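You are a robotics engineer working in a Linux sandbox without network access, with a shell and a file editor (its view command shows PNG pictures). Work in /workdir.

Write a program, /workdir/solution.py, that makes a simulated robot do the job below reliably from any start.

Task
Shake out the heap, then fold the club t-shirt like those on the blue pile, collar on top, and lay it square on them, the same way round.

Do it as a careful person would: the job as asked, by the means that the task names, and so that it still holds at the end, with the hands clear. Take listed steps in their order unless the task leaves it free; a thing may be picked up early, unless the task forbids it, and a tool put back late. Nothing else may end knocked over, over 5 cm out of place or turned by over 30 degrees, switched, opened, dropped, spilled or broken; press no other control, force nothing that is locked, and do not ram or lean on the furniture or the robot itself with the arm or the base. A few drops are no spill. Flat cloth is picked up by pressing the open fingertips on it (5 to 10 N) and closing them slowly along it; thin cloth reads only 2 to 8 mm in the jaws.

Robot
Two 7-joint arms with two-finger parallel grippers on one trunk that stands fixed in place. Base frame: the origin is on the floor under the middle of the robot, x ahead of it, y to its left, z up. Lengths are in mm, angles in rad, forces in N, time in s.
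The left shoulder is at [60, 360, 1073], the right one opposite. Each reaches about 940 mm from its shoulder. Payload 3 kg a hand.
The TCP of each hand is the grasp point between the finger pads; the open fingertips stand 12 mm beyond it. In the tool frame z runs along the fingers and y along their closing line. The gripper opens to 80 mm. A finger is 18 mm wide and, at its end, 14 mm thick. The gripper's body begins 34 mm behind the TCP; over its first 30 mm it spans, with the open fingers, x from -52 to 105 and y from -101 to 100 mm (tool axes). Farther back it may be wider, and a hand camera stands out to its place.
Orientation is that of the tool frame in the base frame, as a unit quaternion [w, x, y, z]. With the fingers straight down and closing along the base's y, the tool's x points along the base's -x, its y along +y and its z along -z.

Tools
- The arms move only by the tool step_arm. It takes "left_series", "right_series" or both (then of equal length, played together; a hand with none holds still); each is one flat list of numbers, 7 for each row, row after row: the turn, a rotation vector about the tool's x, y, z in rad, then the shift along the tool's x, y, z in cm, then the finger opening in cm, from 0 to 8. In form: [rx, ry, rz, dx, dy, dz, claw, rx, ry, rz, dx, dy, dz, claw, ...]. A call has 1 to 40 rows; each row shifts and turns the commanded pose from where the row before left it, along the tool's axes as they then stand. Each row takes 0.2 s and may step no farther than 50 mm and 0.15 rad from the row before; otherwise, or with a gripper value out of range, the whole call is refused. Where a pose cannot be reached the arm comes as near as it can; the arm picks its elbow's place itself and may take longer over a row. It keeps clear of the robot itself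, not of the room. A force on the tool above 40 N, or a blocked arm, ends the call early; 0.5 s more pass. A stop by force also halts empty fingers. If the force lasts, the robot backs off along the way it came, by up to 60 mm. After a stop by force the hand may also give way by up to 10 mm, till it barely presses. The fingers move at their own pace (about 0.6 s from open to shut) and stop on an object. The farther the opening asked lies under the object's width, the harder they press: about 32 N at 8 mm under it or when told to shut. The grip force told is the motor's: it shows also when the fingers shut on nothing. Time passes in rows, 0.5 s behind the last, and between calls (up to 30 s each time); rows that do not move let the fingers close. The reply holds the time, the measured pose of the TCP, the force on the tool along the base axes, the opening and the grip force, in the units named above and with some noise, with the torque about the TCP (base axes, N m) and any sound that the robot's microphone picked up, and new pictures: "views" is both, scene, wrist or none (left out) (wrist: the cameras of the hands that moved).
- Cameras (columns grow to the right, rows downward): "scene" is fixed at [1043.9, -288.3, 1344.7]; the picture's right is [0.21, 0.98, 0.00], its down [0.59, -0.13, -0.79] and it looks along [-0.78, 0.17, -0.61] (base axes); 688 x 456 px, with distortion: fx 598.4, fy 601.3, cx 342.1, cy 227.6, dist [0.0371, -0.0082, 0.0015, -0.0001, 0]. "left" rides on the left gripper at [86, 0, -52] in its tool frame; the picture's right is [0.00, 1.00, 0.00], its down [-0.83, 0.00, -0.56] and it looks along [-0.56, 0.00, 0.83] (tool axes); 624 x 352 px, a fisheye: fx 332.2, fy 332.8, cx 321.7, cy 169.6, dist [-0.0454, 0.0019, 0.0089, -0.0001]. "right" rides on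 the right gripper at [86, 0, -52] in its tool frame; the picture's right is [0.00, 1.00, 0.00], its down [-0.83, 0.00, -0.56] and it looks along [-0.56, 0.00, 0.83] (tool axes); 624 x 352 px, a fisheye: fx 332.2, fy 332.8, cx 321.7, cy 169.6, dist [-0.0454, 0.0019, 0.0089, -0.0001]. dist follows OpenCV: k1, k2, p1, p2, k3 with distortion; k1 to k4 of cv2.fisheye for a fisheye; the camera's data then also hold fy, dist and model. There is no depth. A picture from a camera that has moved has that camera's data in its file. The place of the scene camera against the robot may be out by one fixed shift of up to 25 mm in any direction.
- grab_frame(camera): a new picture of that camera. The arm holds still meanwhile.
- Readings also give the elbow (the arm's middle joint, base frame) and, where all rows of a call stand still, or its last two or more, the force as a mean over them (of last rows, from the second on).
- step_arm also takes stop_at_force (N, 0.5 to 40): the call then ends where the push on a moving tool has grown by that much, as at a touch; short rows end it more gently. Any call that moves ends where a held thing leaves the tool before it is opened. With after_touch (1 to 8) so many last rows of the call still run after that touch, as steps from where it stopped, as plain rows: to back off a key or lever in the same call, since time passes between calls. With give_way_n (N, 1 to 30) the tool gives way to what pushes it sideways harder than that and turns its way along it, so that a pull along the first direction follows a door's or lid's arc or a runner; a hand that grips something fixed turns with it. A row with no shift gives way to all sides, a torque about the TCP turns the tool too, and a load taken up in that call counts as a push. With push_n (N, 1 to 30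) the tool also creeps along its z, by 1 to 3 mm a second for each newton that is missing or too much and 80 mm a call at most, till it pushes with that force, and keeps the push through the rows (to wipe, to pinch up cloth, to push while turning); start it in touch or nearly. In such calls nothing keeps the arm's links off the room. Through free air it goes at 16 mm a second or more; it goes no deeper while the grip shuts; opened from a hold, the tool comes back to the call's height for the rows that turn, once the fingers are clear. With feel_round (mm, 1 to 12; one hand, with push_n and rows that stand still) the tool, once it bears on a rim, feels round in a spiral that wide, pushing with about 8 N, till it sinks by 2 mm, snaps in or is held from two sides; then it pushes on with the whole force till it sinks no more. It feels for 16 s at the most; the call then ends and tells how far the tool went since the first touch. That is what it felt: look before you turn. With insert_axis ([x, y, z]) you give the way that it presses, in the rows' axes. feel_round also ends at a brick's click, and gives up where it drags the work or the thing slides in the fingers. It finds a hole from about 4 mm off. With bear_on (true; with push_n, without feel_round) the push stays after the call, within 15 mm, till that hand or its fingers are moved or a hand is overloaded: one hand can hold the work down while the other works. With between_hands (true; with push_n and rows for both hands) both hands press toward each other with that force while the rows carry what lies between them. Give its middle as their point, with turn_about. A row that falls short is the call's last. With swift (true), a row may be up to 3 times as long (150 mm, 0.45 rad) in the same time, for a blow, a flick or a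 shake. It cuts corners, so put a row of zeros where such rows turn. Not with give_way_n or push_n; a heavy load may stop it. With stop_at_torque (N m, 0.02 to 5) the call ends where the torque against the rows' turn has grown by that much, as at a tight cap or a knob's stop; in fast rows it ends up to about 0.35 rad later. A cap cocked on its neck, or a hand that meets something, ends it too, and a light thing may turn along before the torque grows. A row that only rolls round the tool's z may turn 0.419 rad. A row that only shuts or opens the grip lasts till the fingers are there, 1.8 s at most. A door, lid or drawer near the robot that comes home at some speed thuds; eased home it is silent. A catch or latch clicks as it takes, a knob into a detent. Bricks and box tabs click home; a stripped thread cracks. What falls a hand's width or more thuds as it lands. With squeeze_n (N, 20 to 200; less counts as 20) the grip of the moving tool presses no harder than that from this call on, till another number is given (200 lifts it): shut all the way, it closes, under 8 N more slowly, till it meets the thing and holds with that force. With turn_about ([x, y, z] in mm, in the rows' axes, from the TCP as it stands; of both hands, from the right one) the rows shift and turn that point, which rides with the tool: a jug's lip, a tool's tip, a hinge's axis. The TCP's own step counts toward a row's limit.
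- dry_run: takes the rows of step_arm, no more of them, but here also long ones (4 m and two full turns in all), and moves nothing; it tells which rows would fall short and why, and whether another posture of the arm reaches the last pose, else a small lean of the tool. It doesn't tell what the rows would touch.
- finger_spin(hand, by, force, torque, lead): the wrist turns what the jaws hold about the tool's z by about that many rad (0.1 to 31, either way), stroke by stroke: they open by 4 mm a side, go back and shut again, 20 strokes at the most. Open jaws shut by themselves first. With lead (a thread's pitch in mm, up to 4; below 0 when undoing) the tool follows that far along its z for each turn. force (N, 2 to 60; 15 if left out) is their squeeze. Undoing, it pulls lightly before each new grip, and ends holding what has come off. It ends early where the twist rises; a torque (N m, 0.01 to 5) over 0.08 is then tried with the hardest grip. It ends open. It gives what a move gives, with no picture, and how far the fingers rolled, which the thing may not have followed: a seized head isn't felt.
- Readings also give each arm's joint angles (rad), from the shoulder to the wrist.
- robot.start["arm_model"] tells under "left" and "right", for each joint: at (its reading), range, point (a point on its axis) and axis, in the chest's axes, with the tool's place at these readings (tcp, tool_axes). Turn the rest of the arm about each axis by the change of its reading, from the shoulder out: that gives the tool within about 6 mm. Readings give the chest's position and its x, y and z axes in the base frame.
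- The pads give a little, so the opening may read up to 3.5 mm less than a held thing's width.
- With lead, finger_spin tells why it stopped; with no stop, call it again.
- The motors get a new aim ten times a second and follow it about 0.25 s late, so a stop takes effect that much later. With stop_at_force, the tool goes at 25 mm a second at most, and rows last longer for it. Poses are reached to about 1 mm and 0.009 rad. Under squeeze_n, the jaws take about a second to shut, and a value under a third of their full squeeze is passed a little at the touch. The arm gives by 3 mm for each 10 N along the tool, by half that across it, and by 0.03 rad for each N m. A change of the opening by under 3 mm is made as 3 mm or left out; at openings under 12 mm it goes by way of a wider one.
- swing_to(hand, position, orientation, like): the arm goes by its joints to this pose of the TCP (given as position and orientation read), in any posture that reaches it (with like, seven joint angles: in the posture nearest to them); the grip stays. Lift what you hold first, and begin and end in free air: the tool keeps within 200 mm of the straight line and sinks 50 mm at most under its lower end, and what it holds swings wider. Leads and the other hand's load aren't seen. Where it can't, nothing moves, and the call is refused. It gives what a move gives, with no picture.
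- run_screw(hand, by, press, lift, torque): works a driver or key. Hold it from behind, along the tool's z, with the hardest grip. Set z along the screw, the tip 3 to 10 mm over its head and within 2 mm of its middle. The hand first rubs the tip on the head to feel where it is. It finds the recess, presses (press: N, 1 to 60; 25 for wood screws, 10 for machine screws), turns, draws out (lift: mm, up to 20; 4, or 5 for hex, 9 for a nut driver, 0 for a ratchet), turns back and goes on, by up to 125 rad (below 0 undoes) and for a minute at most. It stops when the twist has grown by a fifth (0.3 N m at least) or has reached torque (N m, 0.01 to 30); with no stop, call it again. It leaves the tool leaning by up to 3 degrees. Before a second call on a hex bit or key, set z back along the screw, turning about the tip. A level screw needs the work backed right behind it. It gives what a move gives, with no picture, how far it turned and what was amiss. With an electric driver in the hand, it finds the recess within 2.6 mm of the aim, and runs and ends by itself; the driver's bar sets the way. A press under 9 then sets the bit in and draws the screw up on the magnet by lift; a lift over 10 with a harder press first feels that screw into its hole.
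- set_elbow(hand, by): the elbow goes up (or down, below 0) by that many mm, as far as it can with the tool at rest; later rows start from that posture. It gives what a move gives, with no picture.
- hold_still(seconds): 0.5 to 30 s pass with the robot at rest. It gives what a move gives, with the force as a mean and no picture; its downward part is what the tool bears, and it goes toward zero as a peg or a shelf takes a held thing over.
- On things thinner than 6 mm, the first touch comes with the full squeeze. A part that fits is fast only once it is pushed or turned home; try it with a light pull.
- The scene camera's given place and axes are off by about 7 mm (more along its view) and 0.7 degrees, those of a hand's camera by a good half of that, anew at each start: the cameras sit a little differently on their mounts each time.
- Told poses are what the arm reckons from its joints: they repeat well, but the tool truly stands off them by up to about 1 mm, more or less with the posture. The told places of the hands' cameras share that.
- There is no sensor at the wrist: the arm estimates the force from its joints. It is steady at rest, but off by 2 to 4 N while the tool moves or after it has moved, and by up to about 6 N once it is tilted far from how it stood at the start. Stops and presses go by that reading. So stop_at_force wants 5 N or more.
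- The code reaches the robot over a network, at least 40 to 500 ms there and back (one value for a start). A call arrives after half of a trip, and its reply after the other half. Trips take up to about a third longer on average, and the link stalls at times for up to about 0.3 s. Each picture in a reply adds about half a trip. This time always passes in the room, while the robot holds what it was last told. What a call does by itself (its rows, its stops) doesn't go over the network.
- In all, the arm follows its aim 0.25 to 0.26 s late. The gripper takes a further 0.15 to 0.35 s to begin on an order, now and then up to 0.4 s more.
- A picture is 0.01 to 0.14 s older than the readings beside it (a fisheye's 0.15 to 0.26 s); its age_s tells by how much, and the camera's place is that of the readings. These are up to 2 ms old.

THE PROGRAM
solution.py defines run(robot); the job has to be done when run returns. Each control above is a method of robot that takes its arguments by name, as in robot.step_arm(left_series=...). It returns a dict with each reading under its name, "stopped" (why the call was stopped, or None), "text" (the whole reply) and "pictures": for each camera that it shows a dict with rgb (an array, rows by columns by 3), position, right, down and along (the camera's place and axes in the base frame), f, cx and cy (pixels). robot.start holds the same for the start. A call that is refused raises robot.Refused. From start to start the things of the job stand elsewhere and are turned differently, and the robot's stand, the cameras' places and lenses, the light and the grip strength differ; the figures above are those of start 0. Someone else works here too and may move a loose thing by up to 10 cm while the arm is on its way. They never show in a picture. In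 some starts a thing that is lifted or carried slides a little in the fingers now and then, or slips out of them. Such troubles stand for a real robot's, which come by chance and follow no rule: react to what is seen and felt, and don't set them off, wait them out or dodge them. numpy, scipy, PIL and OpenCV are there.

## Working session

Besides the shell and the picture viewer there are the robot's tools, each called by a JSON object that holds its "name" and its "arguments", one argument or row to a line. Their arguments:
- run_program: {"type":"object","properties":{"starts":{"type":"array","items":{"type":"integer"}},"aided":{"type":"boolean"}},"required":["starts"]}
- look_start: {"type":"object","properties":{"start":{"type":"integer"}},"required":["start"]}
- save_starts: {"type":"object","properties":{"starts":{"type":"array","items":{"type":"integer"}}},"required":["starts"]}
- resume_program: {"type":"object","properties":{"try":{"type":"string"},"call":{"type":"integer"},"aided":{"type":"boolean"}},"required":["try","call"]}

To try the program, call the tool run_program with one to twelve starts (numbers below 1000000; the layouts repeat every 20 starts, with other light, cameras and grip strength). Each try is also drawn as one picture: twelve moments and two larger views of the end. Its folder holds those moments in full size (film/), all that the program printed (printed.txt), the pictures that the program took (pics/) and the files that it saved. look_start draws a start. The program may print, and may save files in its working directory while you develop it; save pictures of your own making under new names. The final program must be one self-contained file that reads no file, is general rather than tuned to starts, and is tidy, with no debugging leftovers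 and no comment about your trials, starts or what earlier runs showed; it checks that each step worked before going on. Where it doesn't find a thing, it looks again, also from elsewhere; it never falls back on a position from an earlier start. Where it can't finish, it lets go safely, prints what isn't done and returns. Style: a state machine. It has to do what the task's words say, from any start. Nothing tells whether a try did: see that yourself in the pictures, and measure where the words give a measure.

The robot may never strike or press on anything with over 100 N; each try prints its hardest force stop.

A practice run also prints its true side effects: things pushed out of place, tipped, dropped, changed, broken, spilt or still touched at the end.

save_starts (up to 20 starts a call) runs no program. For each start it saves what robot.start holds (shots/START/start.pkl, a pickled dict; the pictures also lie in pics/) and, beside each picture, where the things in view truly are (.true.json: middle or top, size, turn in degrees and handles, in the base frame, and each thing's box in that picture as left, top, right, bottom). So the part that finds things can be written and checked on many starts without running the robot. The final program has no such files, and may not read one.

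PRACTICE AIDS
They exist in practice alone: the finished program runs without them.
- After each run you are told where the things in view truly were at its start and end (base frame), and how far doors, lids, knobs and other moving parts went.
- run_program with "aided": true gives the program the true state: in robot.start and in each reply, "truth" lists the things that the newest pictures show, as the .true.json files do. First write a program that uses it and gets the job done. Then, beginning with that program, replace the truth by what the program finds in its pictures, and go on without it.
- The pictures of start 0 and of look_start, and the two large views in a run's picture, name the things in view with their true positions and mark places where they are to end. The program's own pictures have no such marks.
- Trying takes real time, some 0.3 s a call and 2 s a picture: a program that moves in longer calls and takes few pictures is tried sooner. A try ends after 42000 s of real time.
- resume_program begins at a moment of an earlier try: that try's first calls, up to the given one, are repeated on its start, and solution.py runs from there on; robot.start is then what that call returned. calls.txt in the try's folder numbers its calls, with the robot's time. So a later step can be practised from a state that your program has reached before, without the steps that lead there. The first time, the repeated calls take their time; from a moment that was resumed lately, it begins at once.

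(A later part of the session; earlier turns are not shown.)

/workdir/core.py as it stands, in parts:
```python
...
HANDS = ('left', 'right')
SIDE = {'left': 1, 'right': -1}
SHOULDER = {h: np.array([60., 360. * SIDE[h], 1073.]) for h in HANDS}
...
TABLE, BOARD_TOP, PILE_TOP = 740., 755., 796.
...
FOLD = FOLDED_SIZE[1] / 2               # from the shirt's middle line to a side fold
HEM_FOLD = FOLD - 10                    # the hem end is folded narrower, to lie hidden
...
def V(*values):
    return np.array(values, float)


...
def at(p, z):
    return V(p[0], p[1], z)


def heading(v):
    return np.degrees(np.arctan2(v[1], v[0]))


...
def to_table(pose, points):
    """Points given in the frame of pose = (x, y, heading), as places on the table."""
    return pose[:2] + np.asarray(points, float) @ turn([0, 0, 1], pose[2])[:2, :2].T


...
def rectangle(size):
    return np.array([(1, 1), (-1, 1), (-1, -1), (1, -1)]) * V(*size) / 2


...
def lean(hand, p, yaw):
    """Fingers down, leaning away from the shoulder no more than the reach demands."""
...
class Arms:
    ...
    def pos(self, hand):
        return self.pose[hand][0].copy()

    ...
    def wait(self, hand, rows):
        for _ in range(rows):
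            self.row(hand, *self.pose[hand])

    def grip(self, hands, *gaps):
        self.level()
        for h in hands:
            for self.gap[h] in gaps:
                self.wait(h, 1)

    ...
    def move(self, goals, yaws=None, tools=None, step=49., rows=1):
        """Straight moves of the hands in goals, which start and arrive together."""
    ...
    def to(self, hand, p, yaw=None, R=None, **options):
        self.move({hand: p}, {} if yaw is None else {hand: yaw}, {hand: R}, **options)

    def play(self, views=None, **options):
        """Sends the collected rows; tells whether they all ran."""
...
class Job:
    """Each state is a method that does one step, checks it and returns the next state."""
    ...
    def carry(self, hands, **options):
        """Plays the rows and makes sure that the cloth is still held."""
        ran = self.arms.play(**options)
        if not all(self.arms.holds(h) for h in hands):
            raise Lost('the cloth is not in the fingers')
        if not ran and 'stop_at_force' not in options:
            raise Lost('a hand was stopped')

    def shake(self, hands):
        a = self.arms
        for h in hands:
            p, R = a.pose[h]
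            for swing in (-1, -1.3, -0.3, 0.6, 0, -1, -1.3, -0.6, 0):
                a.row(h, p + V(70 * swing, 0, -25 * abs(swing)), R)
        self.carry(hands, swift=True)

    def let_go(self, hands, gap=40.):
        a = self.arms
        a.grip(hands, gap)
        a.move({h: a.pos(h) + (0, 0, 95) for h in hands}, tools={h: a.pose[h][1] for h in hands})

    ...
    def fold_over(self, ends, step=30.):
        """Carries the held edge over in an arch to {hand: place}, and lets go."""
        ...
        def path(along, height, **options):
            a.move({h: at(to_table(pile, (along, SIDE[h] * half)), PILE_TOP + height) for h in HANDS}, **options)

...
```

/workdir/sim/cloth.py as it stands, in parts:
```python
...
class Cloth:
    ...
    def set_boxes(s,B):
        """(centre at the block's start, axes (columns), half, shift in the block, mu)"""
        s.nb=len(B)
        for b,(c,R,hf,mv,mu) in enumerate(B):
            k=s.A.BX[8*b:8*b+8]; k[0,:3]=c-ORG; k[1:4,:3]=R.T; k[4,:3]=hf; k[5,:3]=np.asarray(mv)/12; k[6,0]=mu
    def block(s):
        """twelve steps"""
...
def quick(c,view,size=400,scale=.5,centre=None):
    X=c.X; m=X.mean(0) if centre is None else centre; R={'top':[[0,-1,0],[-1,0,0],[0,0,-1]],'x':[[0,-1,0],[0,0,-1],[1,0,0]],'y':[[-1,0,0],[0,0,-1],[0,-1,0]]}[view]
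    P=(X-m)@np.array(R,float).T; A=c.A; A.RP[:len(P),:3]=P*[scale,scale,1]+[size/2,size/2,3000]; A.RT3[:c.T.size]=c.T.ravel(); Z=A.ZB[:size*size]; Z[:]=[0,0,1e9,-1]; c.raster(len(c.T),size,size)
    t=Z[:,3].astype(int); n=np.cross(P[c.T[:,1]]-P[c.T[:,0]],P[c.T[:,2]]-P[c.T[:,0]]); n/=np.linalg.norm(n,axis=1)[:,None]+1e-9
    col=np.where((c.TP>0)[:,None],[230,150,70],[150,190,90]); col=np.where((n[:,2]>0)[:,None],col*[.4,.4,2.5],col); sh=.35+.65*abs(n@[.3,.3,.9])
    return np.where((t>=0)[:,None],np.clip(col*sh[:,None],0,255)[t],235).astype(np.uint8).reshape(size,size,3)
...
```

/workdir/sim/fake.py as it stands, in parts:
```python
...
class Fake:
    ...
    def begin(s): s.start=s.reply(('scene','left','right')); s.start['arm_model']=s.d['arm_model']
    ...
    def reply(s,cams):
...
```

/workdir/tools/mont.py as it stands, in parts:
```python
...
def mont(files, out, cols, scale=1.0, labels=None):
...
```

View /workdir/view/a.png

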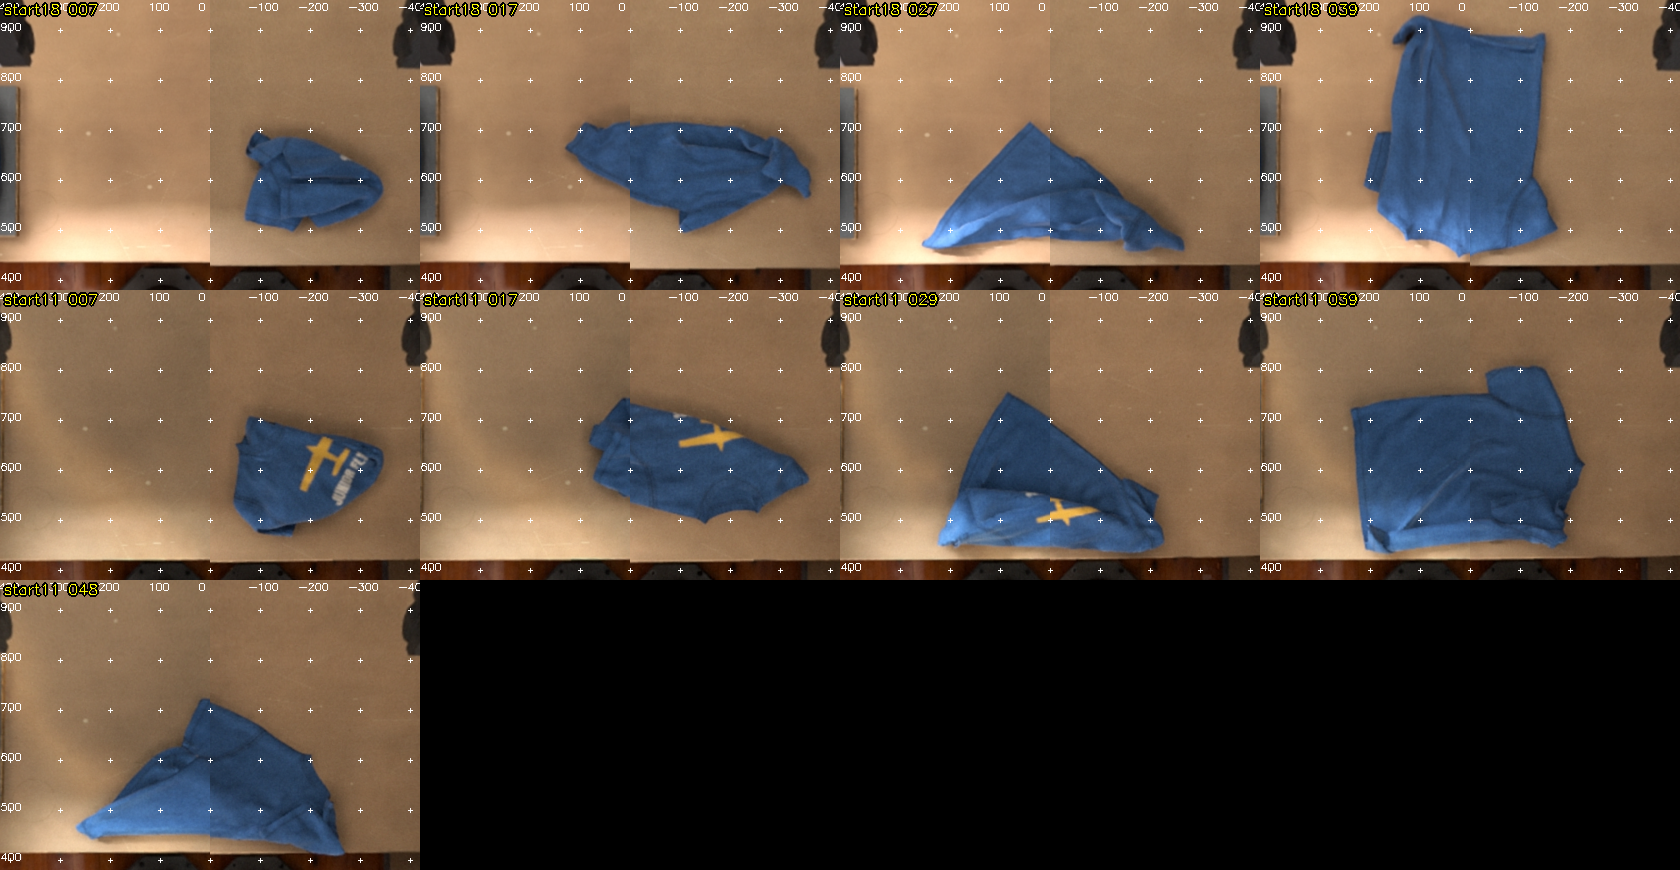

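View /workdir/fruns/18_1/film.png

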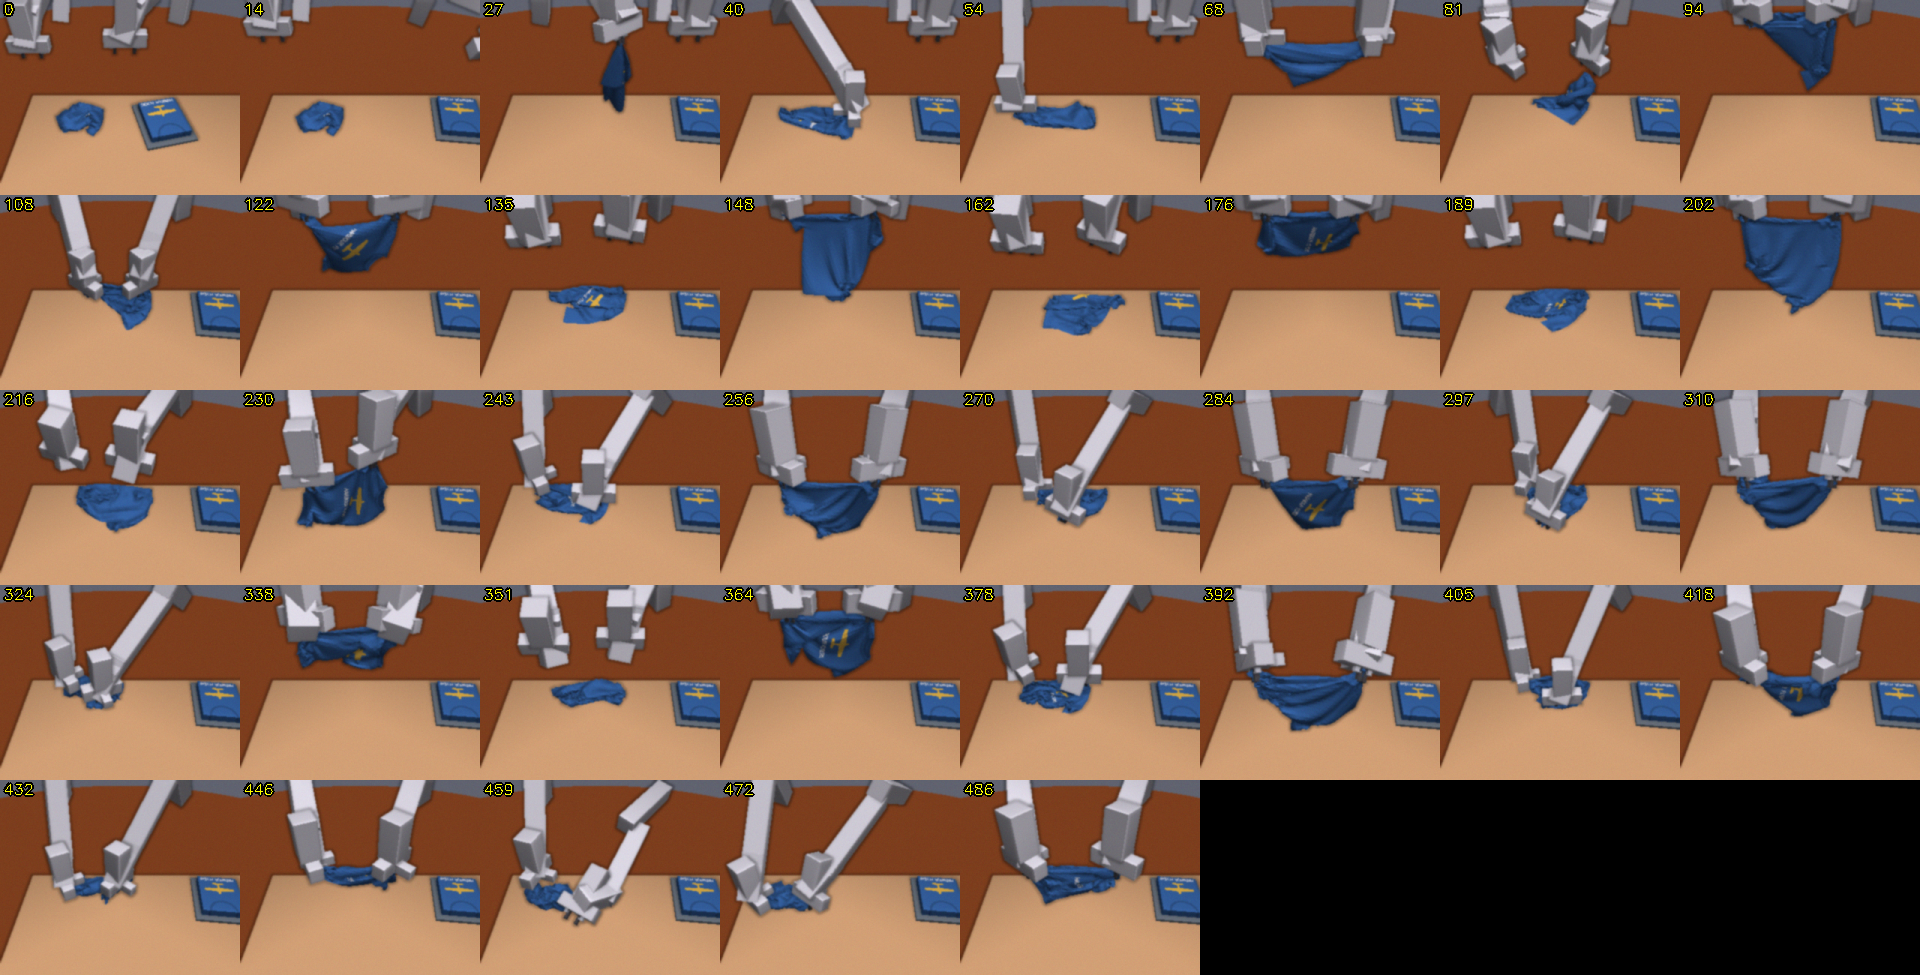

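```bash
cd /workdir && cat shots/0/pics/*scene*.true.json | head -c 3000; echo; cat runs/006_start18/printed.txt | cut -c1-260 | head -70
```

```text
{"time_s": 0.0, "things": [{"name": "club t-shirt", "centre": [621.0, -220.0, 775.0], "corners": [[583.0, -305.0, 750.0], [730.0, -288.0, 744.0], [649.0, -120.0, 746.0], [524.0, -154.0, 750.0]], "top_z": 868.0, "own_corners": [[702.0, -225.0, 742.0], [626.0, -243.0, 741.0], [604.0, -122.0, 741.0], [682.0, -293.0, 743.0]], "lies_open": 0.17, "neck": [530.0, -167.0, 741.0], "box": [243, 315, 414, 457]}, {"name": "folded club t-shirt", "centre": [639.0, 104.0, 786.0], "size": [215.0, 244.0, 21.0], "yaw": -105.0, "tilt": 0, "foot_top_z": [776.0, 796.0], "box": [501, 287, 692, 458]}, {"name": "folded club t-shirt", "centre": [637.0, 106.0, 765.0], "size": [215.0, 244.0, 21.0], "yaw": -108.0, "tilt": 0, "foot_top_z": [753.0, 777.0], "box": [505, 361, 692, 459]}, {"name": "shirt board", "centre": [636.0, 106.0, 747.0], "size": [260.0, 300.0, 15.0], "yaw": -106.0, "tilt": 0, "foot_top_z": [740.0, 755.0], "box": [468, 285, 692, 459]}, {"name": "parts box", "centre": [458.0, -678.0, 1120.0], "size": [90.0, 80.0, 60.0], "yaw": 178.0, "tilt": 0, "foot_top_z": [1090.0, 1150.0]}, {"name": "parts box", "centre": [462.0, -685.0, 1060.0], "size": [90.0, 80.0, 60.0], "yaw": -174.0, "tilt": 0, "foot_top_z": [1030.0, 1090.0]}, {"name": "parts box", "centre": [452.0, -683.0, 1012.0], "size": [110.0, 70.0, 35.0], "yaw": -177.0, "tilt": 0, "foot_top_z": [995.0, 1030.0]}, {"name": "parts box", "centre": [461.0, -677.0, 972.0], "size": [130.0, 80.0, 45.0], "yaw": -177.0, "tilt": 0, "foot_top_z": [950.0, 995.0]}, {"name": "parts box", "centre": [685.0, -681.0, 1050.0], "size": [90.0, 80.0, 60.0], "yaw": -178.0, "tilt": 0, "foot_top_z": [1020.0, 1080.0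]}]}
pushed n29 t6.7 r18 l[638,361,950] e1/0.00 F[-1,0,-2] g79.9 
over n12 t10.0 r29 l[561,330,1150] e1/0.00 F[2,0,-3] g79.9 r[621,-220,918] e0/0.00 F[-1,0,1] g49.9 
   own [[702, -225, 742], [626, -243, 741], [604, -122, 741], [682, -293, 743]] [530, -167, 741] 0.17
[]
lifted n20 t21.5 r242 l[471,450,1100] e1/0.00 F[0,2,-1] g79.9 r[640,60,1250] e0/0.00 F[2,-1,-1] g3.6 
shake n9 t24.6 r295 r[640,60,1250] e0/0.00 F[-1,-1,-1] g3.6 
laid1 n33 t32.3 r436 l[625,165,1186] e0/0.00 F[0,1,-3] g79.9 r[625,-166,1185] e1/0.01 F[1,-5,-1] g79.7 
   own [[641, -97, 752], [591, -130, 772], [536, -69, 744], [691, -99, 744]] [540, -125, 742] 0.22
press n13 t36.3 r468 l[470,450,1101] e1/0.00 F[0,1,-4] g79.9 r[547,-93,755] e4/0.00 F[0,-1,6] g43.7 
   own [[640, -97, 752], [591, -129, 768], [537, -67, 743], [691, -99, 744]] [540, -126, 741] 0.22
shut n9 t40.4 r586 r[547,-93,781] e2/0.01 F[-1,-1,0] g4.8 
   own [[637, -97, 750], [589, -130, 783], [534, -65, 773], [691, -99, 745]] [551, -121, 752] 0.2
lifted n20 t45.7 r720 r[621,99,1400] e1/0.01 F[1,-1,-2] g4.3 
shake n9 t48.6 r784 r[620,100,1400] e0/0.00 F[-1,-1,0] g4.3 
laid2 n44 t59.3 r985 l[624,165,1186] e1/0.01 F[0,-1,-2] g79.9 r[626,-166,1185] e2/0.00 F[0,1,0] g79.9 
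   own [[662, 134, 751], [680, -71, 742], [572, -345, 755], [588, -118, 746]] [609, -310, 751] 0.37
press n14 t63.6 r1026 l[661,95,755] e2/0.00 F[-2,0,4] g44.2 r[610,-341,753] e1/0.00 F[0,-2,0] g44.4 
   own [[660, 133, 751], [680, -71, 742], [586, -349, 741], [588, -118, 746]] [609, -310, 749] 0.38
shut n9 t77.5 r1357 l[660,95,782] e0/0.00 F[0,1,-2] g4.1 r[610,-340,781] e1/0.00 F[-1,0,-2] g6.7 
   own [[671, 130, 775], [680, -71, 742], [600, -356, 769], [588, -118, 746]] [615, -315, 774] 0.34
lift n10 t80.8 r1452 l[600,204,1200] e1/0.00 F[-1,0,-3] g4.1 r[602,-205,1200] e2/0.00 F[0,-2,-1] g6.7 
taut n7 t83.6 r1538 l[600,243,1200] e97/0.00 F[0,-1,-3] g4.1 r[601,-243,1201] e97/0.00 F[0,0,0] g6.7 in row 3 (right hand): the force on the tool changed by as much as was a
   own [[610, 279, 1193], [599, 41, 992], [591, -258, 1188], [595, -65, 1043]] [605, -217, 1193] 0.18
held {'left': 0, 'right': 2} w 469.6
out n3 t85.9 r1603 l[701,234,1200] e1/0.00 F[2,0,-3] g4.1 r[700,-234,1199] e1/0.00 F[-1,1,0] g6.7 
shake n9 t89.1 r1695 l[700,234,1200] e1/0.00 F[0,-2,-2] g4.1 r[700,-235,1200] e0/0.00 F[1,-1,-2] g6.7 
laid3 n38 t97.7 r1872 l[625,165,1187] e2/0.00 F[-2,0,-3] g77.5 r[625,-165,1185] e1/0.00 F[-2,-2,-1] g79.4 
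   own [[470, 258, 752], [701, 52, 742], [464, -250, 741], [641, -60, 741]] [490, -193, 751] 0.38
press n13 t101.7 r1902 l[478,231,754] e2/0.01 F[1,0,0] g43.4 r[687,41,755] e3/0.00 F[0,-1,6] g43.4 
   own [[472, 259, 752], [700, 48, 742], [464, -250, 741], [641, -60, 741]] [490, -193, 751] 0.38
shut n9 t106.9 r2019 l[478,231,783] e1/0.00 F[1,2,-1] g3.8 r[686,41,782] e1/0.00 F[-1,0,-1] g3.6 
   own [[463, 256, 782], [700, 43, 773], [474, -251, 741], [643, -53, 741]] [500, -192, 750] 0.34
lift n12 t110.7 r2098 l[600,126,1301] e1/0.00 F[1,0,-2] g3.8 r[600,-127,1299] e1/0.00 F[0,-1,-1] g3.6 
taut n11 t112.8 r2136 l[600,146,1301] e194/0.00 F[1,-1,-2] g3.8 r[600,-146,1299] e194/0.00 F[0,1,0] g3.6 in row 2 (left hand): the force on the tool changed by as much as was as
   own [[585, 171, 1300], [614, -144, 1290], [649, -145, 911], [601, 174, 961]] [576, 20, 860] 0.12
held {'left': 0, 'right': 1} w 276.7
out n9 t116.1 r2192 l[560,138,1330] e1/0.01 F[1,-2,-1] g4.1 r[560,-138,1330] e0/0.00 F[2,3,0] g3.6 
shake n9 t118.9 r2255 l[559,139,1331] e2/0.01 F[-2,-1,-1] g3.8 r[559,-138,1330] e1/0.01 F[1,2,-1] g3.6 
edge n12 t122.2 r2330 l[400,138,951] e1/0.01 F[-1,-2,-3] g3.8 r[398,-138,952] e2/0.00 F[-2,0,0] g3.6 
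   own [[370, 133, 952], [413, -137, 943], [422, -135, 559], [480, 148, 622]] [370, 40, 516] 0.14
dragged n18 t127.1 r2439 l[866,129,770] e2/0.00 F[-1,-1,-3] g3.8 r[863,-131,768] e2/0.00 F[-1,-1,-1] g3.6 
   own [[840, 122, 756], [880, -130, 767], [495, -156, 742], [580, 208, 745]] [474, 77, 742] 0.73
flat n16 t131.8 r2499 l[625,166,1187] e2/0.01 F[-2,1,-2] g79.9 r[624,-166,1186] e1/0.01 F[-2,-1,1] g79.9 
   own [[869, 160, 746], [891, -136, 748], [495, -156, 742], [580, 208, 744]] [474, 77, 742] 0.75
```

```bash
cd /workdir && cat runs/006_start11/printed.txt | cut -c1-260 | head -70; cat runs/006_start11/calls.txt | head -60; cat sim/kin.py
```

```text
pushed n33 t7.4 r18 l[657,382,950] e0/0.00 F[-1,0,0] g80.1 
over n12 t10.8 r29 l[560,329,1150] e1/0.00 F[-1,0,0] g80.1 r[639,-200,919] e1/0.01 F[0,0,-1] g50.1 
   own [[558, -195, 742], [634, -177, 741], [656, -298, 741], [578, -127, 743]] [730, -253, 741] 0.17
[]
lifted n20 t21.9 r225 l[470,450,1100] e0/0.00 F[0,2,-1] g80.1 r[640,60,1251] e1/0.01 F[1,0,0] g3.3 
shake n9 t24.9 r272 r[640,60,1252] e3/0.00 F[-1,0,0] g3.3 
laid1 n33 t32.5 r412 l[624,165,1186] e0/0.00 F[-2,0,0] g80.1 r[625,-165,1186] e1/0.01 F[0,-1,0] g79.5 
   own [[581, -155, 742], [600, -153, 763], [692, -116, 741], [509, -156, 743]] [702, -83, 755] 0.26
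press n14 t36.8 r440 l[470,450,1100] e0/0.00 F[0,0,0] g80.1 r[547,-83,756] e4/0.00 F[-2,-1,5] g43.5 
   own [[581, -155, 742], [600, -153, 762], [692, -116, 741], [509, -155, 743]] [702, -82, 755] 0.26
shut n9 t45.8 r643 r[546,-83,782] e1/0.01 F[1,-1,0] g4.8 
   own [[581, -155, 742], [599, -153, 762], [690, -114, 741], [518, -147, 745]] [689, -76, 753] 0.25
lifted n22 t51.3 r760 r[621,100,1401] e2/0.01 F[0,-1,1] g4.8 
shake n9 t54.4 r821 r[621,100,1400] e1/0.00 F[0,0,0] g4.8 
laid2 n44 t65.3 r997 l[625,165,1186] e1/0.00 F[-2,0,0] g80.1 r[625,-166,1185] e1/0.00 F[-1,0,-1] g80.1 
   own [[636, 37, 767], [684, 69, 744], [582, 65, 750], [557, -270, 743]] [529, -207, 742] 0.37
press n16 t69.9 r1034 l[664,58,757] e5/0.01 F[-3,1,9] g43.8 r[589,-333,756] e4/0.01 F[-2,-2,8] g43.5 
   own [[642, 33, 749], [682, 67, 740], [583, 66, 748], [557, -270, 743]] [530, -207, 742] 0.38
shut n9 t74.8 r1168 l[664,59,783] e1/0.01 F[0,0,-1] g7.5 r[588,-333,782] e1/0.00 F[0,0,-1] g3.3 
   own [[654, 37, 771], [656, 60, 758], [603, 70, 747], [557, -272, 748]] [537, -207, 745] 0.35
lift n10 t78.1 r1257 l[600,185,1200] e1/0.00 F[0,-1,-1] g7.5 r[601,-185,1201] e1/0.00 F[0,0,-2] g3.3 
taut n8 t81.2 r1340 l[600,226,1200] e114/0.00 F[0,-4,-1] g7.5 r[600,-226,1200] e114/0.01 F[0,4,0] g3.3 in row 3 (left hand): the force on the tool changed by as much as was as
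   own [[587, 84, 916], [592, 225, 1175], [579, 200, 1129], [558, -210, 1136]] [572, -93, 1151] 0.19
held {'left': 1, 'right': 3} w 436.29999999999995
out n3 t83.3 r1391 l[699,219,1202] e2/0.01 F[-1,-1,0] g7.5 r[701,-219,1201] e1/0.00 F[-1,0,1] g3.3 
shake n9 t86.5 r1474 l[700,220,1201] e2/0.01 F[0,-1,1] g7.5 r[699,-219,1201] e2/0.00 F[-1,2,-1] g3.3 
laid3 n41 t96.7 r1662 l[625,166,1186] e1/0.00 F[-1,1,-1] g80.1 r[625,-166,1185] e1/0.00 F[0,1,-2] g77.7 
   own [[763, 84, 742], [478, 198, 742], [513, 183, 741], [531, -188, 741]] [511, -90, 742] 0.48
press n12 t100.5 r1688 l[728,85,755] e3/0.01 F[0,1,5] g44.1 r[465,-207,756] e4/0.01 F[-2,0,5] g43.8 
   own [[763, 84, 742], [478, 198, 742], [513, 183, 741], [532, -188, 741]] [511, -90, 742] 0.48
shut n9 t109.7 r1890 l[728,85,783] e1/0.01 F[0,1,-2] g3.6 r[464,-207,783] e3/0.00 F[0,0,-1] g3.6 
   own [[759, 92, 779], [487, 199, 742], [519, 182, 741], [522, -180, 744]] [508, -92, 742] 0.42
lift n12 t114.3 r1987 l[601,180,1301] e1/0.01 F[-2,0,0] g3.6 r[601,-183,1300] e3/0.01 F[0,1,0] g3.3 
taut n9 t116.7 r2039 l[601,205,1300] e135/0.01 F[0,-2,0] g3.6 r[601,-208,1300] e133/0.00 F[-1,3,0] g3.6 in row 2 (left hand): the force on the tool changed by as much as was as
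   own [[632, 213, 1296], [580, 212, 1002], [576, -136, 912], [614, -168, 1208]] [609, -196, 1180] 0.11
held {'left': 0, 'right': 3} w 396.2
out n3 t119.7 r2097 l[699,199,1301] e2/0.01 F[-1,-1,-1] g3.6 r[700,-197,1300] e1/0.00 F[0,0,-1] g3.3 
shake n9 t123.7 r2176 l[700,200,1300] e2/0.01 F[0,0,0] g3.6 r[700,-198,1300] e0/0.00 F[0,1,-1] g3.3 
laid4 n38 t133.1 r2344 l[625,167,1185] e2/0.01 F[0,1,0] g80.1 r[625,-164,1186] e1/0.00 F[0,0,-1] g80.1 
   own [[504, 203, 770], [725, 238, 745], [793, -128, 741], [560, -158, 751]] [569, -212, 754] 0.72
press n12 t136.9 r2371 l[710,220,755] e4/0.01 F[0,0,3] g44.1 r[475,-171,756] e4/0.01 F[-2,0,7] g43.8 
   own [[504, 203, 770], [725, 235, 754], [793, -128, 741], [560, -158, 751]] [571, -206, 758] 0.72
shut n9 t146.8 r2615 l[709,220,782] e4/0.01 F[-1,0,0] g3.6 r[475,-171,783] e2/0.01 F[-1,1,-1] g6.0 
   own [[499, 229, 753], [725, 233, 785], [788, -121, 741], [547, -157, 753]] [562, -194, 765] 0.7
lift n12 t150.7 r2713 l[599,215,1300] e3/0.01 F[1,0,0] g3.6 r[600,-211,1300] e1/0.01 F[1,1,-1] g6.0 
taut n7 t154.3 r2805 l[600,272,1300] e69/0.01 F[0,-4,0] g3.6 r[599,-269,1301] e71/0.00 F[0,4,-1] g6.0 in row 4 (right hand): the force on the tool changed by as much as was a
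   own [[543, 33, 1094], [615, 285, 1301], [597, 9, 1051], [630, -225, 1236]] [615, -223, 1205] 0.17
held {'left': 1, 'right': 3} w 524.3
out n3 t156.5 r2856 l[700,262,1300] e1/0.01 F[0,-2,-1] g3.6 r[700,-263,1300] e1/0.00 F[-1,2,-1] g6.0 
shake n9 t159.7 r2931 l[698,262,1300] e2/0.00 F[-1,-2,2] g3.6 r[700,-262,1300] e1/0.00 F[-2,1,1] g6.0 
laid5 n37 t168.1 r3119 l[624,165,1188] e3/0.01 F[-1,0,0] g79.8 r[624,-166,1188] e3/0.01 F[-1,0,-1] g80.1 
   own [[610, 61, 742], [485, 265, 747], [732, 6, 748], [526, -205, 752]] [573, -226, 742] 0.49
press n12 t172.0 r3140 l[699,10,755] e3/0.00 F[0,0,3] g43.5 r[431,-250,752] e3/0.00 F[-1,1,0] g44.1 
   own [[610, 61, 742], [485, 265, 747], [735, 5, 744], [525, -206, 752]] [573, -226, 742] 0.49
shut n9 t177.3 r3271 l[699,11,783] e1/0.01 F[0,0,0] g3.9 r[430,-251,782] e2/0.00 F[0,0,-2] g4.2 
   own [[610, 61, 742], [485, 265, 747], [729, 14, 777], [516, -207, 767]] [570, -214, 757] 0.46
1 7.4 s step_arm
2 10.8 s step_arm
3 21.9 s step_arm
4 24.9 s step_arm
5 32.5 s step_arm
6 36.8 s step_arm
7 45.8 s step_arm
8 51.3 s step_arm
9 54.4 s step_arm
10 63.5 s step_arm
11 65.3 s step_arm
12 69.9 s step_arm
13 74.8 s step_arm
14 78.1 s step_arm
15 81.2 s step_arm
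16 83.3 s step_arm
17 86.5 s step_arm
18 95.4 s step_arm
19 96.7 s step_arm
20 100.5 s step_arm
21 109.7 s step_arm
22 114.3 s step_arm
23 116.7 s step_arm
24 119.7 s step_arm
25 123.7 s step_arm
26 133.1 s step_arm
27 136.9 s step_arm
28 146.8 s step_arm
29 150.7 s step_arm
30 154.3 s step_arm
31 156.5 s step_arm
32 159.7 s step_arm
33 168.1 s step_arm
34 172.0 s step_arm
35 177.3 s step_arm
import numpy as np, pickle
from scipy.spatial.transform import Rotation as Rot
MODEL=pickle.load(open('/workdir/shots/0/start.pkl','rb'))['arm_model']; CHEST=np.array([0,0,1073.])
def rodr(a,t):
    K=np.array([[0,-a[2],a[1]],[a[2],0,-a[0]],[-a[1],a[0],0]]); return np.eye(3)+np.sin(t)*K+(1-np.cos(t))*K@K
class Arm:
    def __init__(s,h):
        m=MODEL[h]; s.at=np.array(m['at']); s.P=np.array(m['point'])+CHEST; s.ax=np.array(m['axis']); s.ax/=np.linalg.norm(s.ax,axis=1)[:,None]
        s.tcp=np.array(m['tcp'])+CHEST; s.R0=Rot.from_matrix(np.array(m['tool_axes']).T).as_matrix(); s.lo,s.hi=np.array(m['range']).T
    def fk(s,q):
        R=np.eye(3); t=np.zeros(3); P=np.empty((7,3)); A=np.empty((7,3))
        for i in range(7):
            P[i]=R@s.P[i]+t; A[i]=R@s.ax[i]; Q=rodr(A[i],q[i]-s.at[i]); R=Q@R; t=Q@(t-P[i])+P[i]
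        return R@s.tcp+t,R@s.R0,P,A
    def ik(s,q,p,R,n=25):
        q=np.array(q,float)
        for it in range(n):
            p0,R0,P,A=s.fk(q); e=np.r_[(p-p0)/300,Rot.from_matrix(R@R0.T).as_rotvec()]
            if np.abs(e).max()<5e-4 and it: break
            J=np.r_[np.cross(A,p0-P).T/300,A.T]; w=np.clip(np.minimum(q-s.lo,s.hi-q)/.25,.05,1); Jw=J*w
            Ji=w[:,None]*(Jw.T@np.linalg.inv(Jw@Jw.T+2e-3*np.eye(6))); g=np.zeros(7)
            if it==0: g[2]=-.08*q[2]; g+=.5*(np.maximum(s.lo+.3-q,0)-np.maximum(q-s.hi+.3,0))
            dq=Ji@e+g-Ji@(J@g); q=np.clip(q+dq*min(1,.3/np.abs(dq).max()),s.lo,s.hi); q[3]=max(q[3],.5)
        p0,R0,P,A=s.fk(q); return q,np.linalg.norm(p-p0),Rot.from_matrix(R@R0.T).magnitude()
    def balls(s,q):
        p,R,P,A=s.fk(q); B=[]
        for a,b,r in((P[0],P[2],65),(P[2],P[3],65),(P[3],P[4],60),(P[4],P[6]-R[:,2]*0,55),(p-R[:,2]*280,p-R[:,2]*120,50)):
            B+=[np.r_[a+(b-a)*u,r] for u in np.linspace(0,1,6)]
        B+=[np.r_[p+R@[0,y,-66],34] for y in(-68,-34,0,34,68)]+[np.r_[p+R@[80,0,-58],28],np.r_[p+R@[45,0,-66],30],np.r_[p+R@[0,0,-12],22]]
        return np.array(B)
ARMS={h:Arm(h) for h in('left','right')}
def clearance(ql,qr):
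    a,b=ARMS['left'].balls(ql),ARMS['right'].balls(qr); return (np.linalg.norm(a[:,None,:3]-b[None,:,:3],axis=2)-a[:,3,None]-b[:,3]).min()
```

```bash
cd /workdir && ls runs/006_start18/film runs/006_start11/film; ls runs/006_start18/pics/*scene.png runs/006_start11/pics/*scene.png; cat tools/mont.py tools/geo.py; sed -n 14,37p sim/fake.py | cut -c1-330
```

```text
runs/006_start11/film:
00_0s.png
01_22s.png
02_46s.png
03_63s.png
04_78s.png
05_86s.png
06_95s.png
07_110s.png
08_124s.png
09_147s.png
10_168s.png
11_178s.png

runs/006_start18/film:
00_0s.png
01_21s.png
02_32s.png
03_46s.png
04_58s.png
05_78s.png
06_84s.png
07_98s.png
08_107s.png
09_119s.png
10_122s.png
11_132s.png
runs/006_start11/pics/000_scene.png
runs/006_start11/pics/023_scene.png
runs/006_start11/pics/035_scene.png
runs/006_start11/pics/045_scene.png
runs/006_start18/pics/000_scene.png
runs/006_start18/pics/023_scene.png
runs/006_start18/pics/033_scene.png
runs/006_start18/pics/037_scene.png
runs/006_start18/pics/038_scene.png
import sys, cv2, numpy as np
def mont(files, out, cols, scale=1.0, labels=None):
    ims=[cv2.imread(f) if isinstance(f,str) else f for f in files]
    ims=[cv2.resize(i,None,fx=scale,fy=scale,interpolation=cv2.INTER_AREA if scale<1 else cv2.INTER_CUBIC) for i in ims]
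    h=max(i.shape[0] for i in ims); w=max(i.shape[1] for i in ims)
    rows=(len(ims)+cols-1)//cols
    M=np.zeros((rows*h,cols*w,3),np.uint8)
    for k,i in enumerate(ims):
        y,x=k//cols*h,k%cols*w
        M[y:y+i.shape[0],x:x+i.shape[1]]=i
        t=labels[k] if labels else (files[k].split('/')[-1][:-4] if isinstance(files[k],str) else str(k))
        cv2.putText(M,str(t),(x+3,y+14),0,0.5,(0,0,0),3); cv2.putText(M,str(t),(x+3,y+14),0,0.5,(0,255,255),1)
    cv2.imwrite(out,M)
if __name__=='__main__':
    mont(sys.argv[4:],sys.argv[1],int(sys.argv[2]),float(sys.argv[3]))
import numpy as np, cv2, json, pickle
def project(cam, P):
    P=np.asarray(P,float); d=P-np.asarray(cam['position'])
    x=d@np.asarray(cam['right']); y=d@np.asarray(cam['down']); z=d@np.asarray(cam['along'])
    k=cam['dist']
    if cam['model']=='fisheye':
        r=np.hypot(x,y)+1e-9; th=np.arctan2(r,z); t2=th*th
        s=th*(1+t2*(k[0]+t2*(k[1]+t2*(k[2]+t2*k[3]))))/r
        u,v=x*s,y*s; ok=th<1.25
    else:
        zz=np.maximum(z,1e-3); a,b=x/zz,y/zz; r2=a*a+b*b; g=1+r2*(k[0]+r2*(k[1]+r2*k[4]))
        u=a*g+2*k[2]*a*b+k[3]*(r2+2*a*a); v=b*g+k[2]*(r2+2*b*b)+2*k[3]*a*b; ok=(z>1)&(r2<1.2)
    U=np.where(ok,cam['f']*u+cam['cx'],-1e4); V=np.where(ok,cam['fy']*v+cam['cy'],-1e4)
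    return np.stack([U,V],-1)
def ortho(cam,z=740,x0=250,x1=1150,y0=-700,y1=800,s=2.0):
    # picture: up = +x, left = +y
    xs=np.arange(x1,x0,-s); ys=np.arange(y1,y0,-s)
    X,Y=np.meshgrid(xs,ys,indexing='ij')
    uv=project(cam,np.stack([X,Y,np.full_like(X,z)],-1)).astype(np.float32)
    return cv2.remap(np.ascontiguousarray(cam['rgb'][...,::-1]),uv[...,0],uv[...,1],cv2.INTER_LINEAR)
def grid(im,x1=1150,y1=800,s=2.0,step=100):
    im=im.copy()
    for x in range(0,1500,step):
        r=int((x1-x)/s)
        if 0<=r<im.shape[0]:
            cv2.putText(im,str(x),(0,r),0,0.35,(255,255,255),1)
            for y in range(-1000,1000,step):
                c=int((y1-y)/s); cv2.drawMarker(im,(c,r),(255,255,255),0,5,1)
    for y in range(-1000,1000,step):
        c=int((y1-y)/s); cv2.putText(im,str(y),(c-12,10),0,0.35,(255,255,255),1)
    return im
def load(png):
    cam=json.load(open(png[:-4]+'.json')); cam['rgb']=cv2.imread(png)[...,::-1].copy(); return cam
    return T
def boxmesh(c,R,hf,step=25):
    V=[];T=[];n0=0
    for a in range(3):
        b,d=(a+1)%3,(a+2)%3; nb,nd=int(2*hf[b]/step)+2,int(2*hf[d]/step)+2
        for sg in(-1,1):
            G=np.zeros((nb,nd,3)); G[...,a]=sg*hf[a]; G[...,b]=np.linspace(-hf[b],hf[b],nb)[:,None]; G[...,d]=np.linspace(-hf[d],hf[d],nd)
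            I=np.arange(nb*nd).reshape(nb,nd)+n0; n0+=nb*nd; V.append(G.reshape(-1,3))
            T+=[np.c_[I[:-1,:-1].ravel(),I[1:,:-1].ravel(),I[1:,1:].ravel()],np.c_[I[:-1,:-1].ravel(),I[1:,1:].ravel(),I[:-1,1:].ravel()]]
    return np.concatenate(V)@R.T+c,np.concatenate(T)
class Hand: pass
class Refused(Exception): pass
class Fake:
    Refused=Refused
    def __init__(s,start=0,seed=0,out=None,cloth=None,slip=0.,**kw):
        s.rng=np.random.default_rng(seed*100+start); s.c=cloth or Cloth(**kw); s.out=out; s.t=0.; s.calls=0; s.film=[]; s.warn=collections.OrderedDict(); s.slip=slip; s.awake_t=0; s.snap=[]
        d=s.d=pickle.load(open(f'/workdir/shots/{start%20}/start.pkl','rb')); s.tex=texture(s.c.pat); s.rays={}; s.calm=0; s.lat=s.rng.uniform(.05,.5); s.slide={}
        B=[t for c in('left','scene') for t in json.load(open(f'/workdir/shots/{start%20}/pics/000_{c}.true.json'))['things'] if t['name']=='folded club t-shirt' and t['centre'][2]>780][0]
        s.board=np.array([B['centre'][0]-2.5,B['centre'][1]+.5,np.radians(B['yaw']+89)]); s.home=s.board.copy(); s.H={}; s.gain=s.rng.uniform(.75,1.2)*s.rng.uniform(.93,1.07,3)
        for h in HANDS:
            a=s.H[h]=Hand(); a.q=np.array(d[h+'_joint angles']); a.p,a.R=np.array(d[h+'_position']),np.diag([-1.,1,-1]); a.cmd=(a.p.copy(),a.R.copy()); a.aim=a.cmd
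            a.hist=collections.deque([(a.p,a.R)]*31,31); a.gap=a.gcmd=80.; a.gh=collections.deque([80.]*42,42); a.held=None; a.F=np.zeros(3); a.press=0; a.bias=np.zeros(3); a.stack=0
            a.ce=(s.rng.normal(0,2.2,3),Rot.from_rotvec(s.rng.normal(0,.004,3)).as_matrix())
        if out: os.makedirs(out,exist_ok=True)
```

View /workdir/runs/006_start18/film.png

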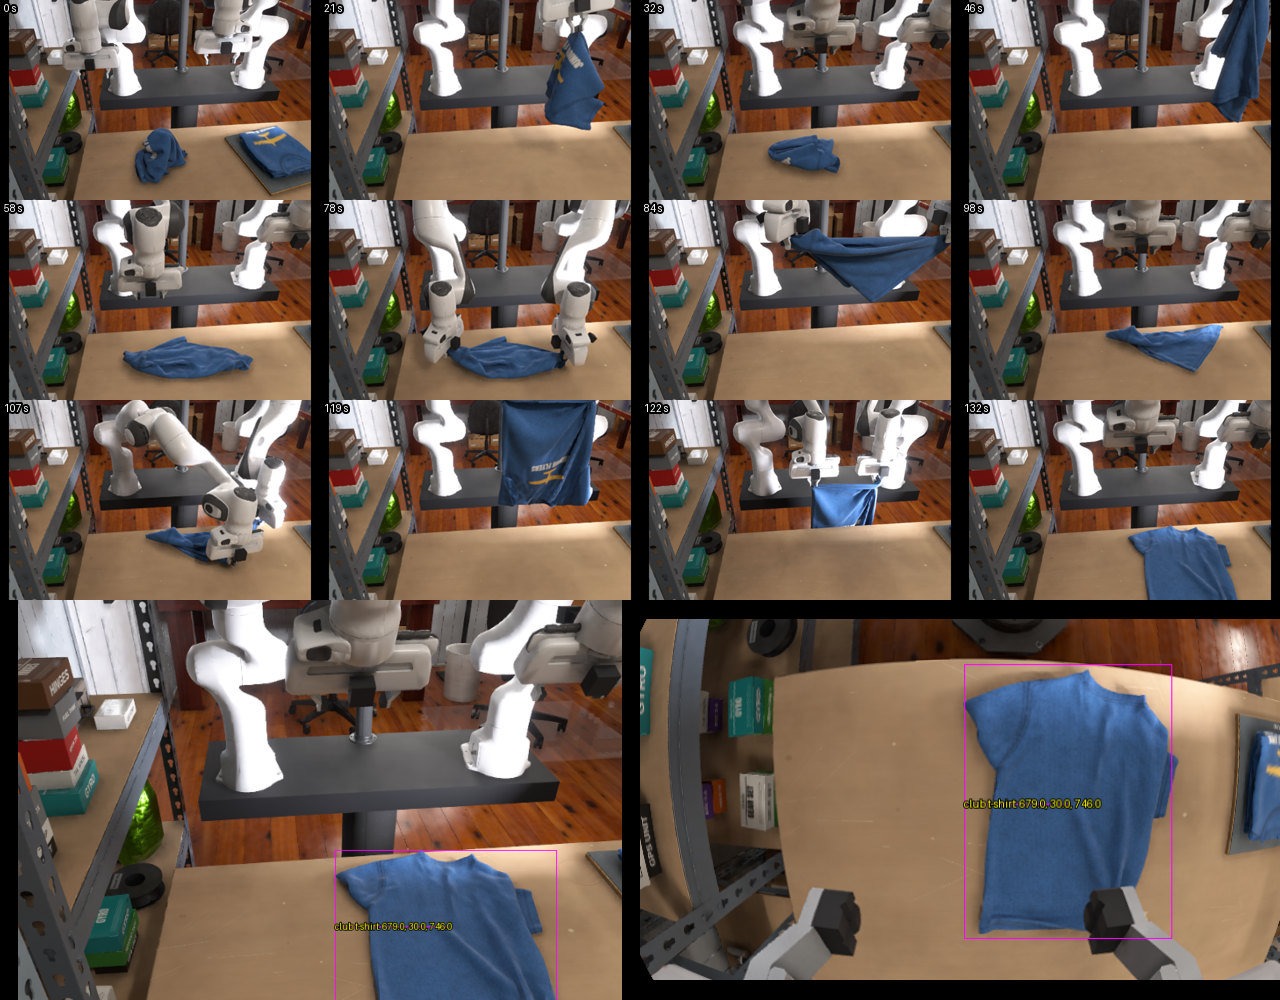

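```bash
mkdir -p /workdir/lab && cd /workdir && cat > lab/lab.py <<'EOF'
import sys,time; sys.path[:0]=['/workdir/sim','/workdir/tools','/workdir']
import fake; from fake import Fake, quick, pickle, np, cv2
from mont import mont
import importlib.util
def load(path):
    sp=importlib.util.spec_from_file_location('sol',path); m=importlib.util.module_from_spec(sp); sp.loader.exec_module(m); return m
class Lab:
    def __init__(s,m,c=16.,h=17.,start=0,seed=0,board=(610,525,0),**kw):
        s.r=Fake(start,seed,None,h=h,c=c,seam=.6,comp=.12,**kw); s.c=s.r.c; s.m=m; s.ims=[]; s.names=[]
        if board: s.r.board[:]=[board[0],board[1],np.radians(board[2])]
    def flat(s,centre,heading,up):
        s.c.flat(np.array(centre,float),heading,up); s.c.set_boxes([fake.TABLE])
        for i in range(30): s.c.block()
        return s.go()
    def go(s):
        s.r.begin(); s.job=s.m.Job(s.r); s.a=s.job.arms; return s.job,s.a
    def P(s,u,v):
        w=np.exp(-np.sum((s.c.UV-[v,u])**2,1)/200); A=np.c_[np.ones(len(w)),s.c.UV-[v,u]]
        return np.linalg.lstsq(A*w[:,None],s.c.X*w[:,None],rcond=None)[0][0]
    def shot(s,name,view='top',centre=None,scale=.55):
        im=quick(s.c,view,360,scale,None if centre is None else np.array(centre,float)); s.ims.append(im); s.names.append(f'{name} t{s.r.t:.0f}')
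    def box(s,pose,size=(244,215),scale=.55):
        p=s.m.to_table(np.array(pose,float),s.m.rectangle(size))-pose[:2]; cv2.polylines(s.ims[-1],[np.int32(180-p[:,::-1]*scale)],True,(0,0,255),1)
    def save(s,f,cols=6): mont(s.ims,f,cols,1,s.names)
def join(files,out='/workdir/view/a.png'):
    I=[cv2.imread(f) for f in files]; w=max(i.shape[1] for i in I); cv2.imwrite(out,np.concatenate([np.pad(i,((0,0),(0,w-i.shape[1]),(0,0))) for i in I]))
EOF
cat > lab/e1.py <<'EOF'
from lab import *
m=load('/workdir/core.py'); globals().update({k:v for k,v in vars(m).items() if not k.startswith('_')})
cb=float(sys.argv[1]); L=Lab(m,cb); job,a=L.flat((680,0),180,False)   # collar near, face down
def pinch(spots,opening=40):
    tools={h:lean(h,at(p,752),y) for h,(p,y) in spots.items()}
    for h in spots: a.gap[h]=opening
    for rise,rows in((70,1),(12,1),(0,2)): a.move({h:at(p,TABLE-12*tools[h][2,2]+9*abs(tools[h][2,0])+rise) for h,(p,y) in spots.items()},{h:y for h,(p,y) in spots.items()},tools,rows=rows)
    a.grip(spots,opening/2,0.); a.move({h:a.pos(h)+(0,0,20) for h in spots},tools=tools); job.carry(spots); print([a.reply[h+'_finger_gap'] for h in spots])
sg={h:(1 if (L.P(100,100)[1]>0)==(h=='left') else -1) for h in HANDS}
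a.move({h:(500,200*SIDE[h],900) for h in HANDS}); a.play()
pinch({h:(L.P(397,140*sg[h]),-90*SIDE[h]*1) for h in HANDS})
a.move({h:(620,140*SIDE[h],1260) for h in HANDS}); job.carry(HANDS); job.shake(HANDS); L.shot('hang','x')
a.move({h:(880,140*SIDE[h],1190) for h in HANDS},step=35)
a.move({h:(520,140*SIDE[h],820) for h in HANDS},step=38)
a.move({h:(455,140*SIDE[h],762) for h in HANDS},step=30); job.let_go(HANDS); a.play(); L.shot('laid',centre=(650,0,740))
y0=L.P(300,0)[1]
# sleeves
for h in HANDS:
    g=(322,232); p=L.P(g[0],g[1]*sg[h]); pinch({h:(p,0)})
    x=L.P(g[0],0)[0]; a.to(h,(x,y0+SIDE[h]*g[1],765)); job.fold_over({h:V(x,y0+SIDE[h]*(2*FOLD-g[1]+8))}); a.to(h,(500,300*SIDE[h],900)); a.play()
L.shot('sleeves',centre=(650,0,740))
for h in HANDS:
    p=L.P(18,162*sg[h]); pinch({h:(p,heading(p-SHOULDER[h]))})
    job.fold_over({h:V(p[0],y0+SIDE[h]*(2*HEM_FOLD-162+4))}); a.to(h,(650,300*SIDE[h],900)); a.play()
L.shot('hems',centre=(650,0,740))
X=L.c.X.copy(); np.save(f'/workdir/lab/strip{cb:.0f}.npy',X)
pinch({h:(V(L.P(418,0)[0],y0+90*SIDE[h]),-90*SIDE[h]) for h in HANDS})
a.move({h:(620,y0+90*SIDE[h],1260) for h in HANDS},step=30); a.wait('left',5); job.carry(HANDS); L.shot('strip hang','x'); L.shot('strip hang','y')
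L.save(f'/workdir/view/e{cb:.0f}.png')
EOF
cd lab; (python3 e1.py 12 > ../f1.txt 2>&1 & python3 e1.py 18 > ../f2.txt 2>&1; wait); cat ../f1.txt ../f2.txt; python3 -c "
from lab import *; join(['../view/e12.png','../view/e18.png'])"
```

```text
[2.0, 2.0]
[5.6]
   !! arms close call 8 t=27.5 row 1 8
[2.0]
[2.2]
[2.4]
[2.0, 2.6]
[2.0, 2.0]
[2.6]
   !! arms close call 8 t=27.5 row 1 7
[2.0]
[2.4]
[4.1]
[2.0, 2.6]
```

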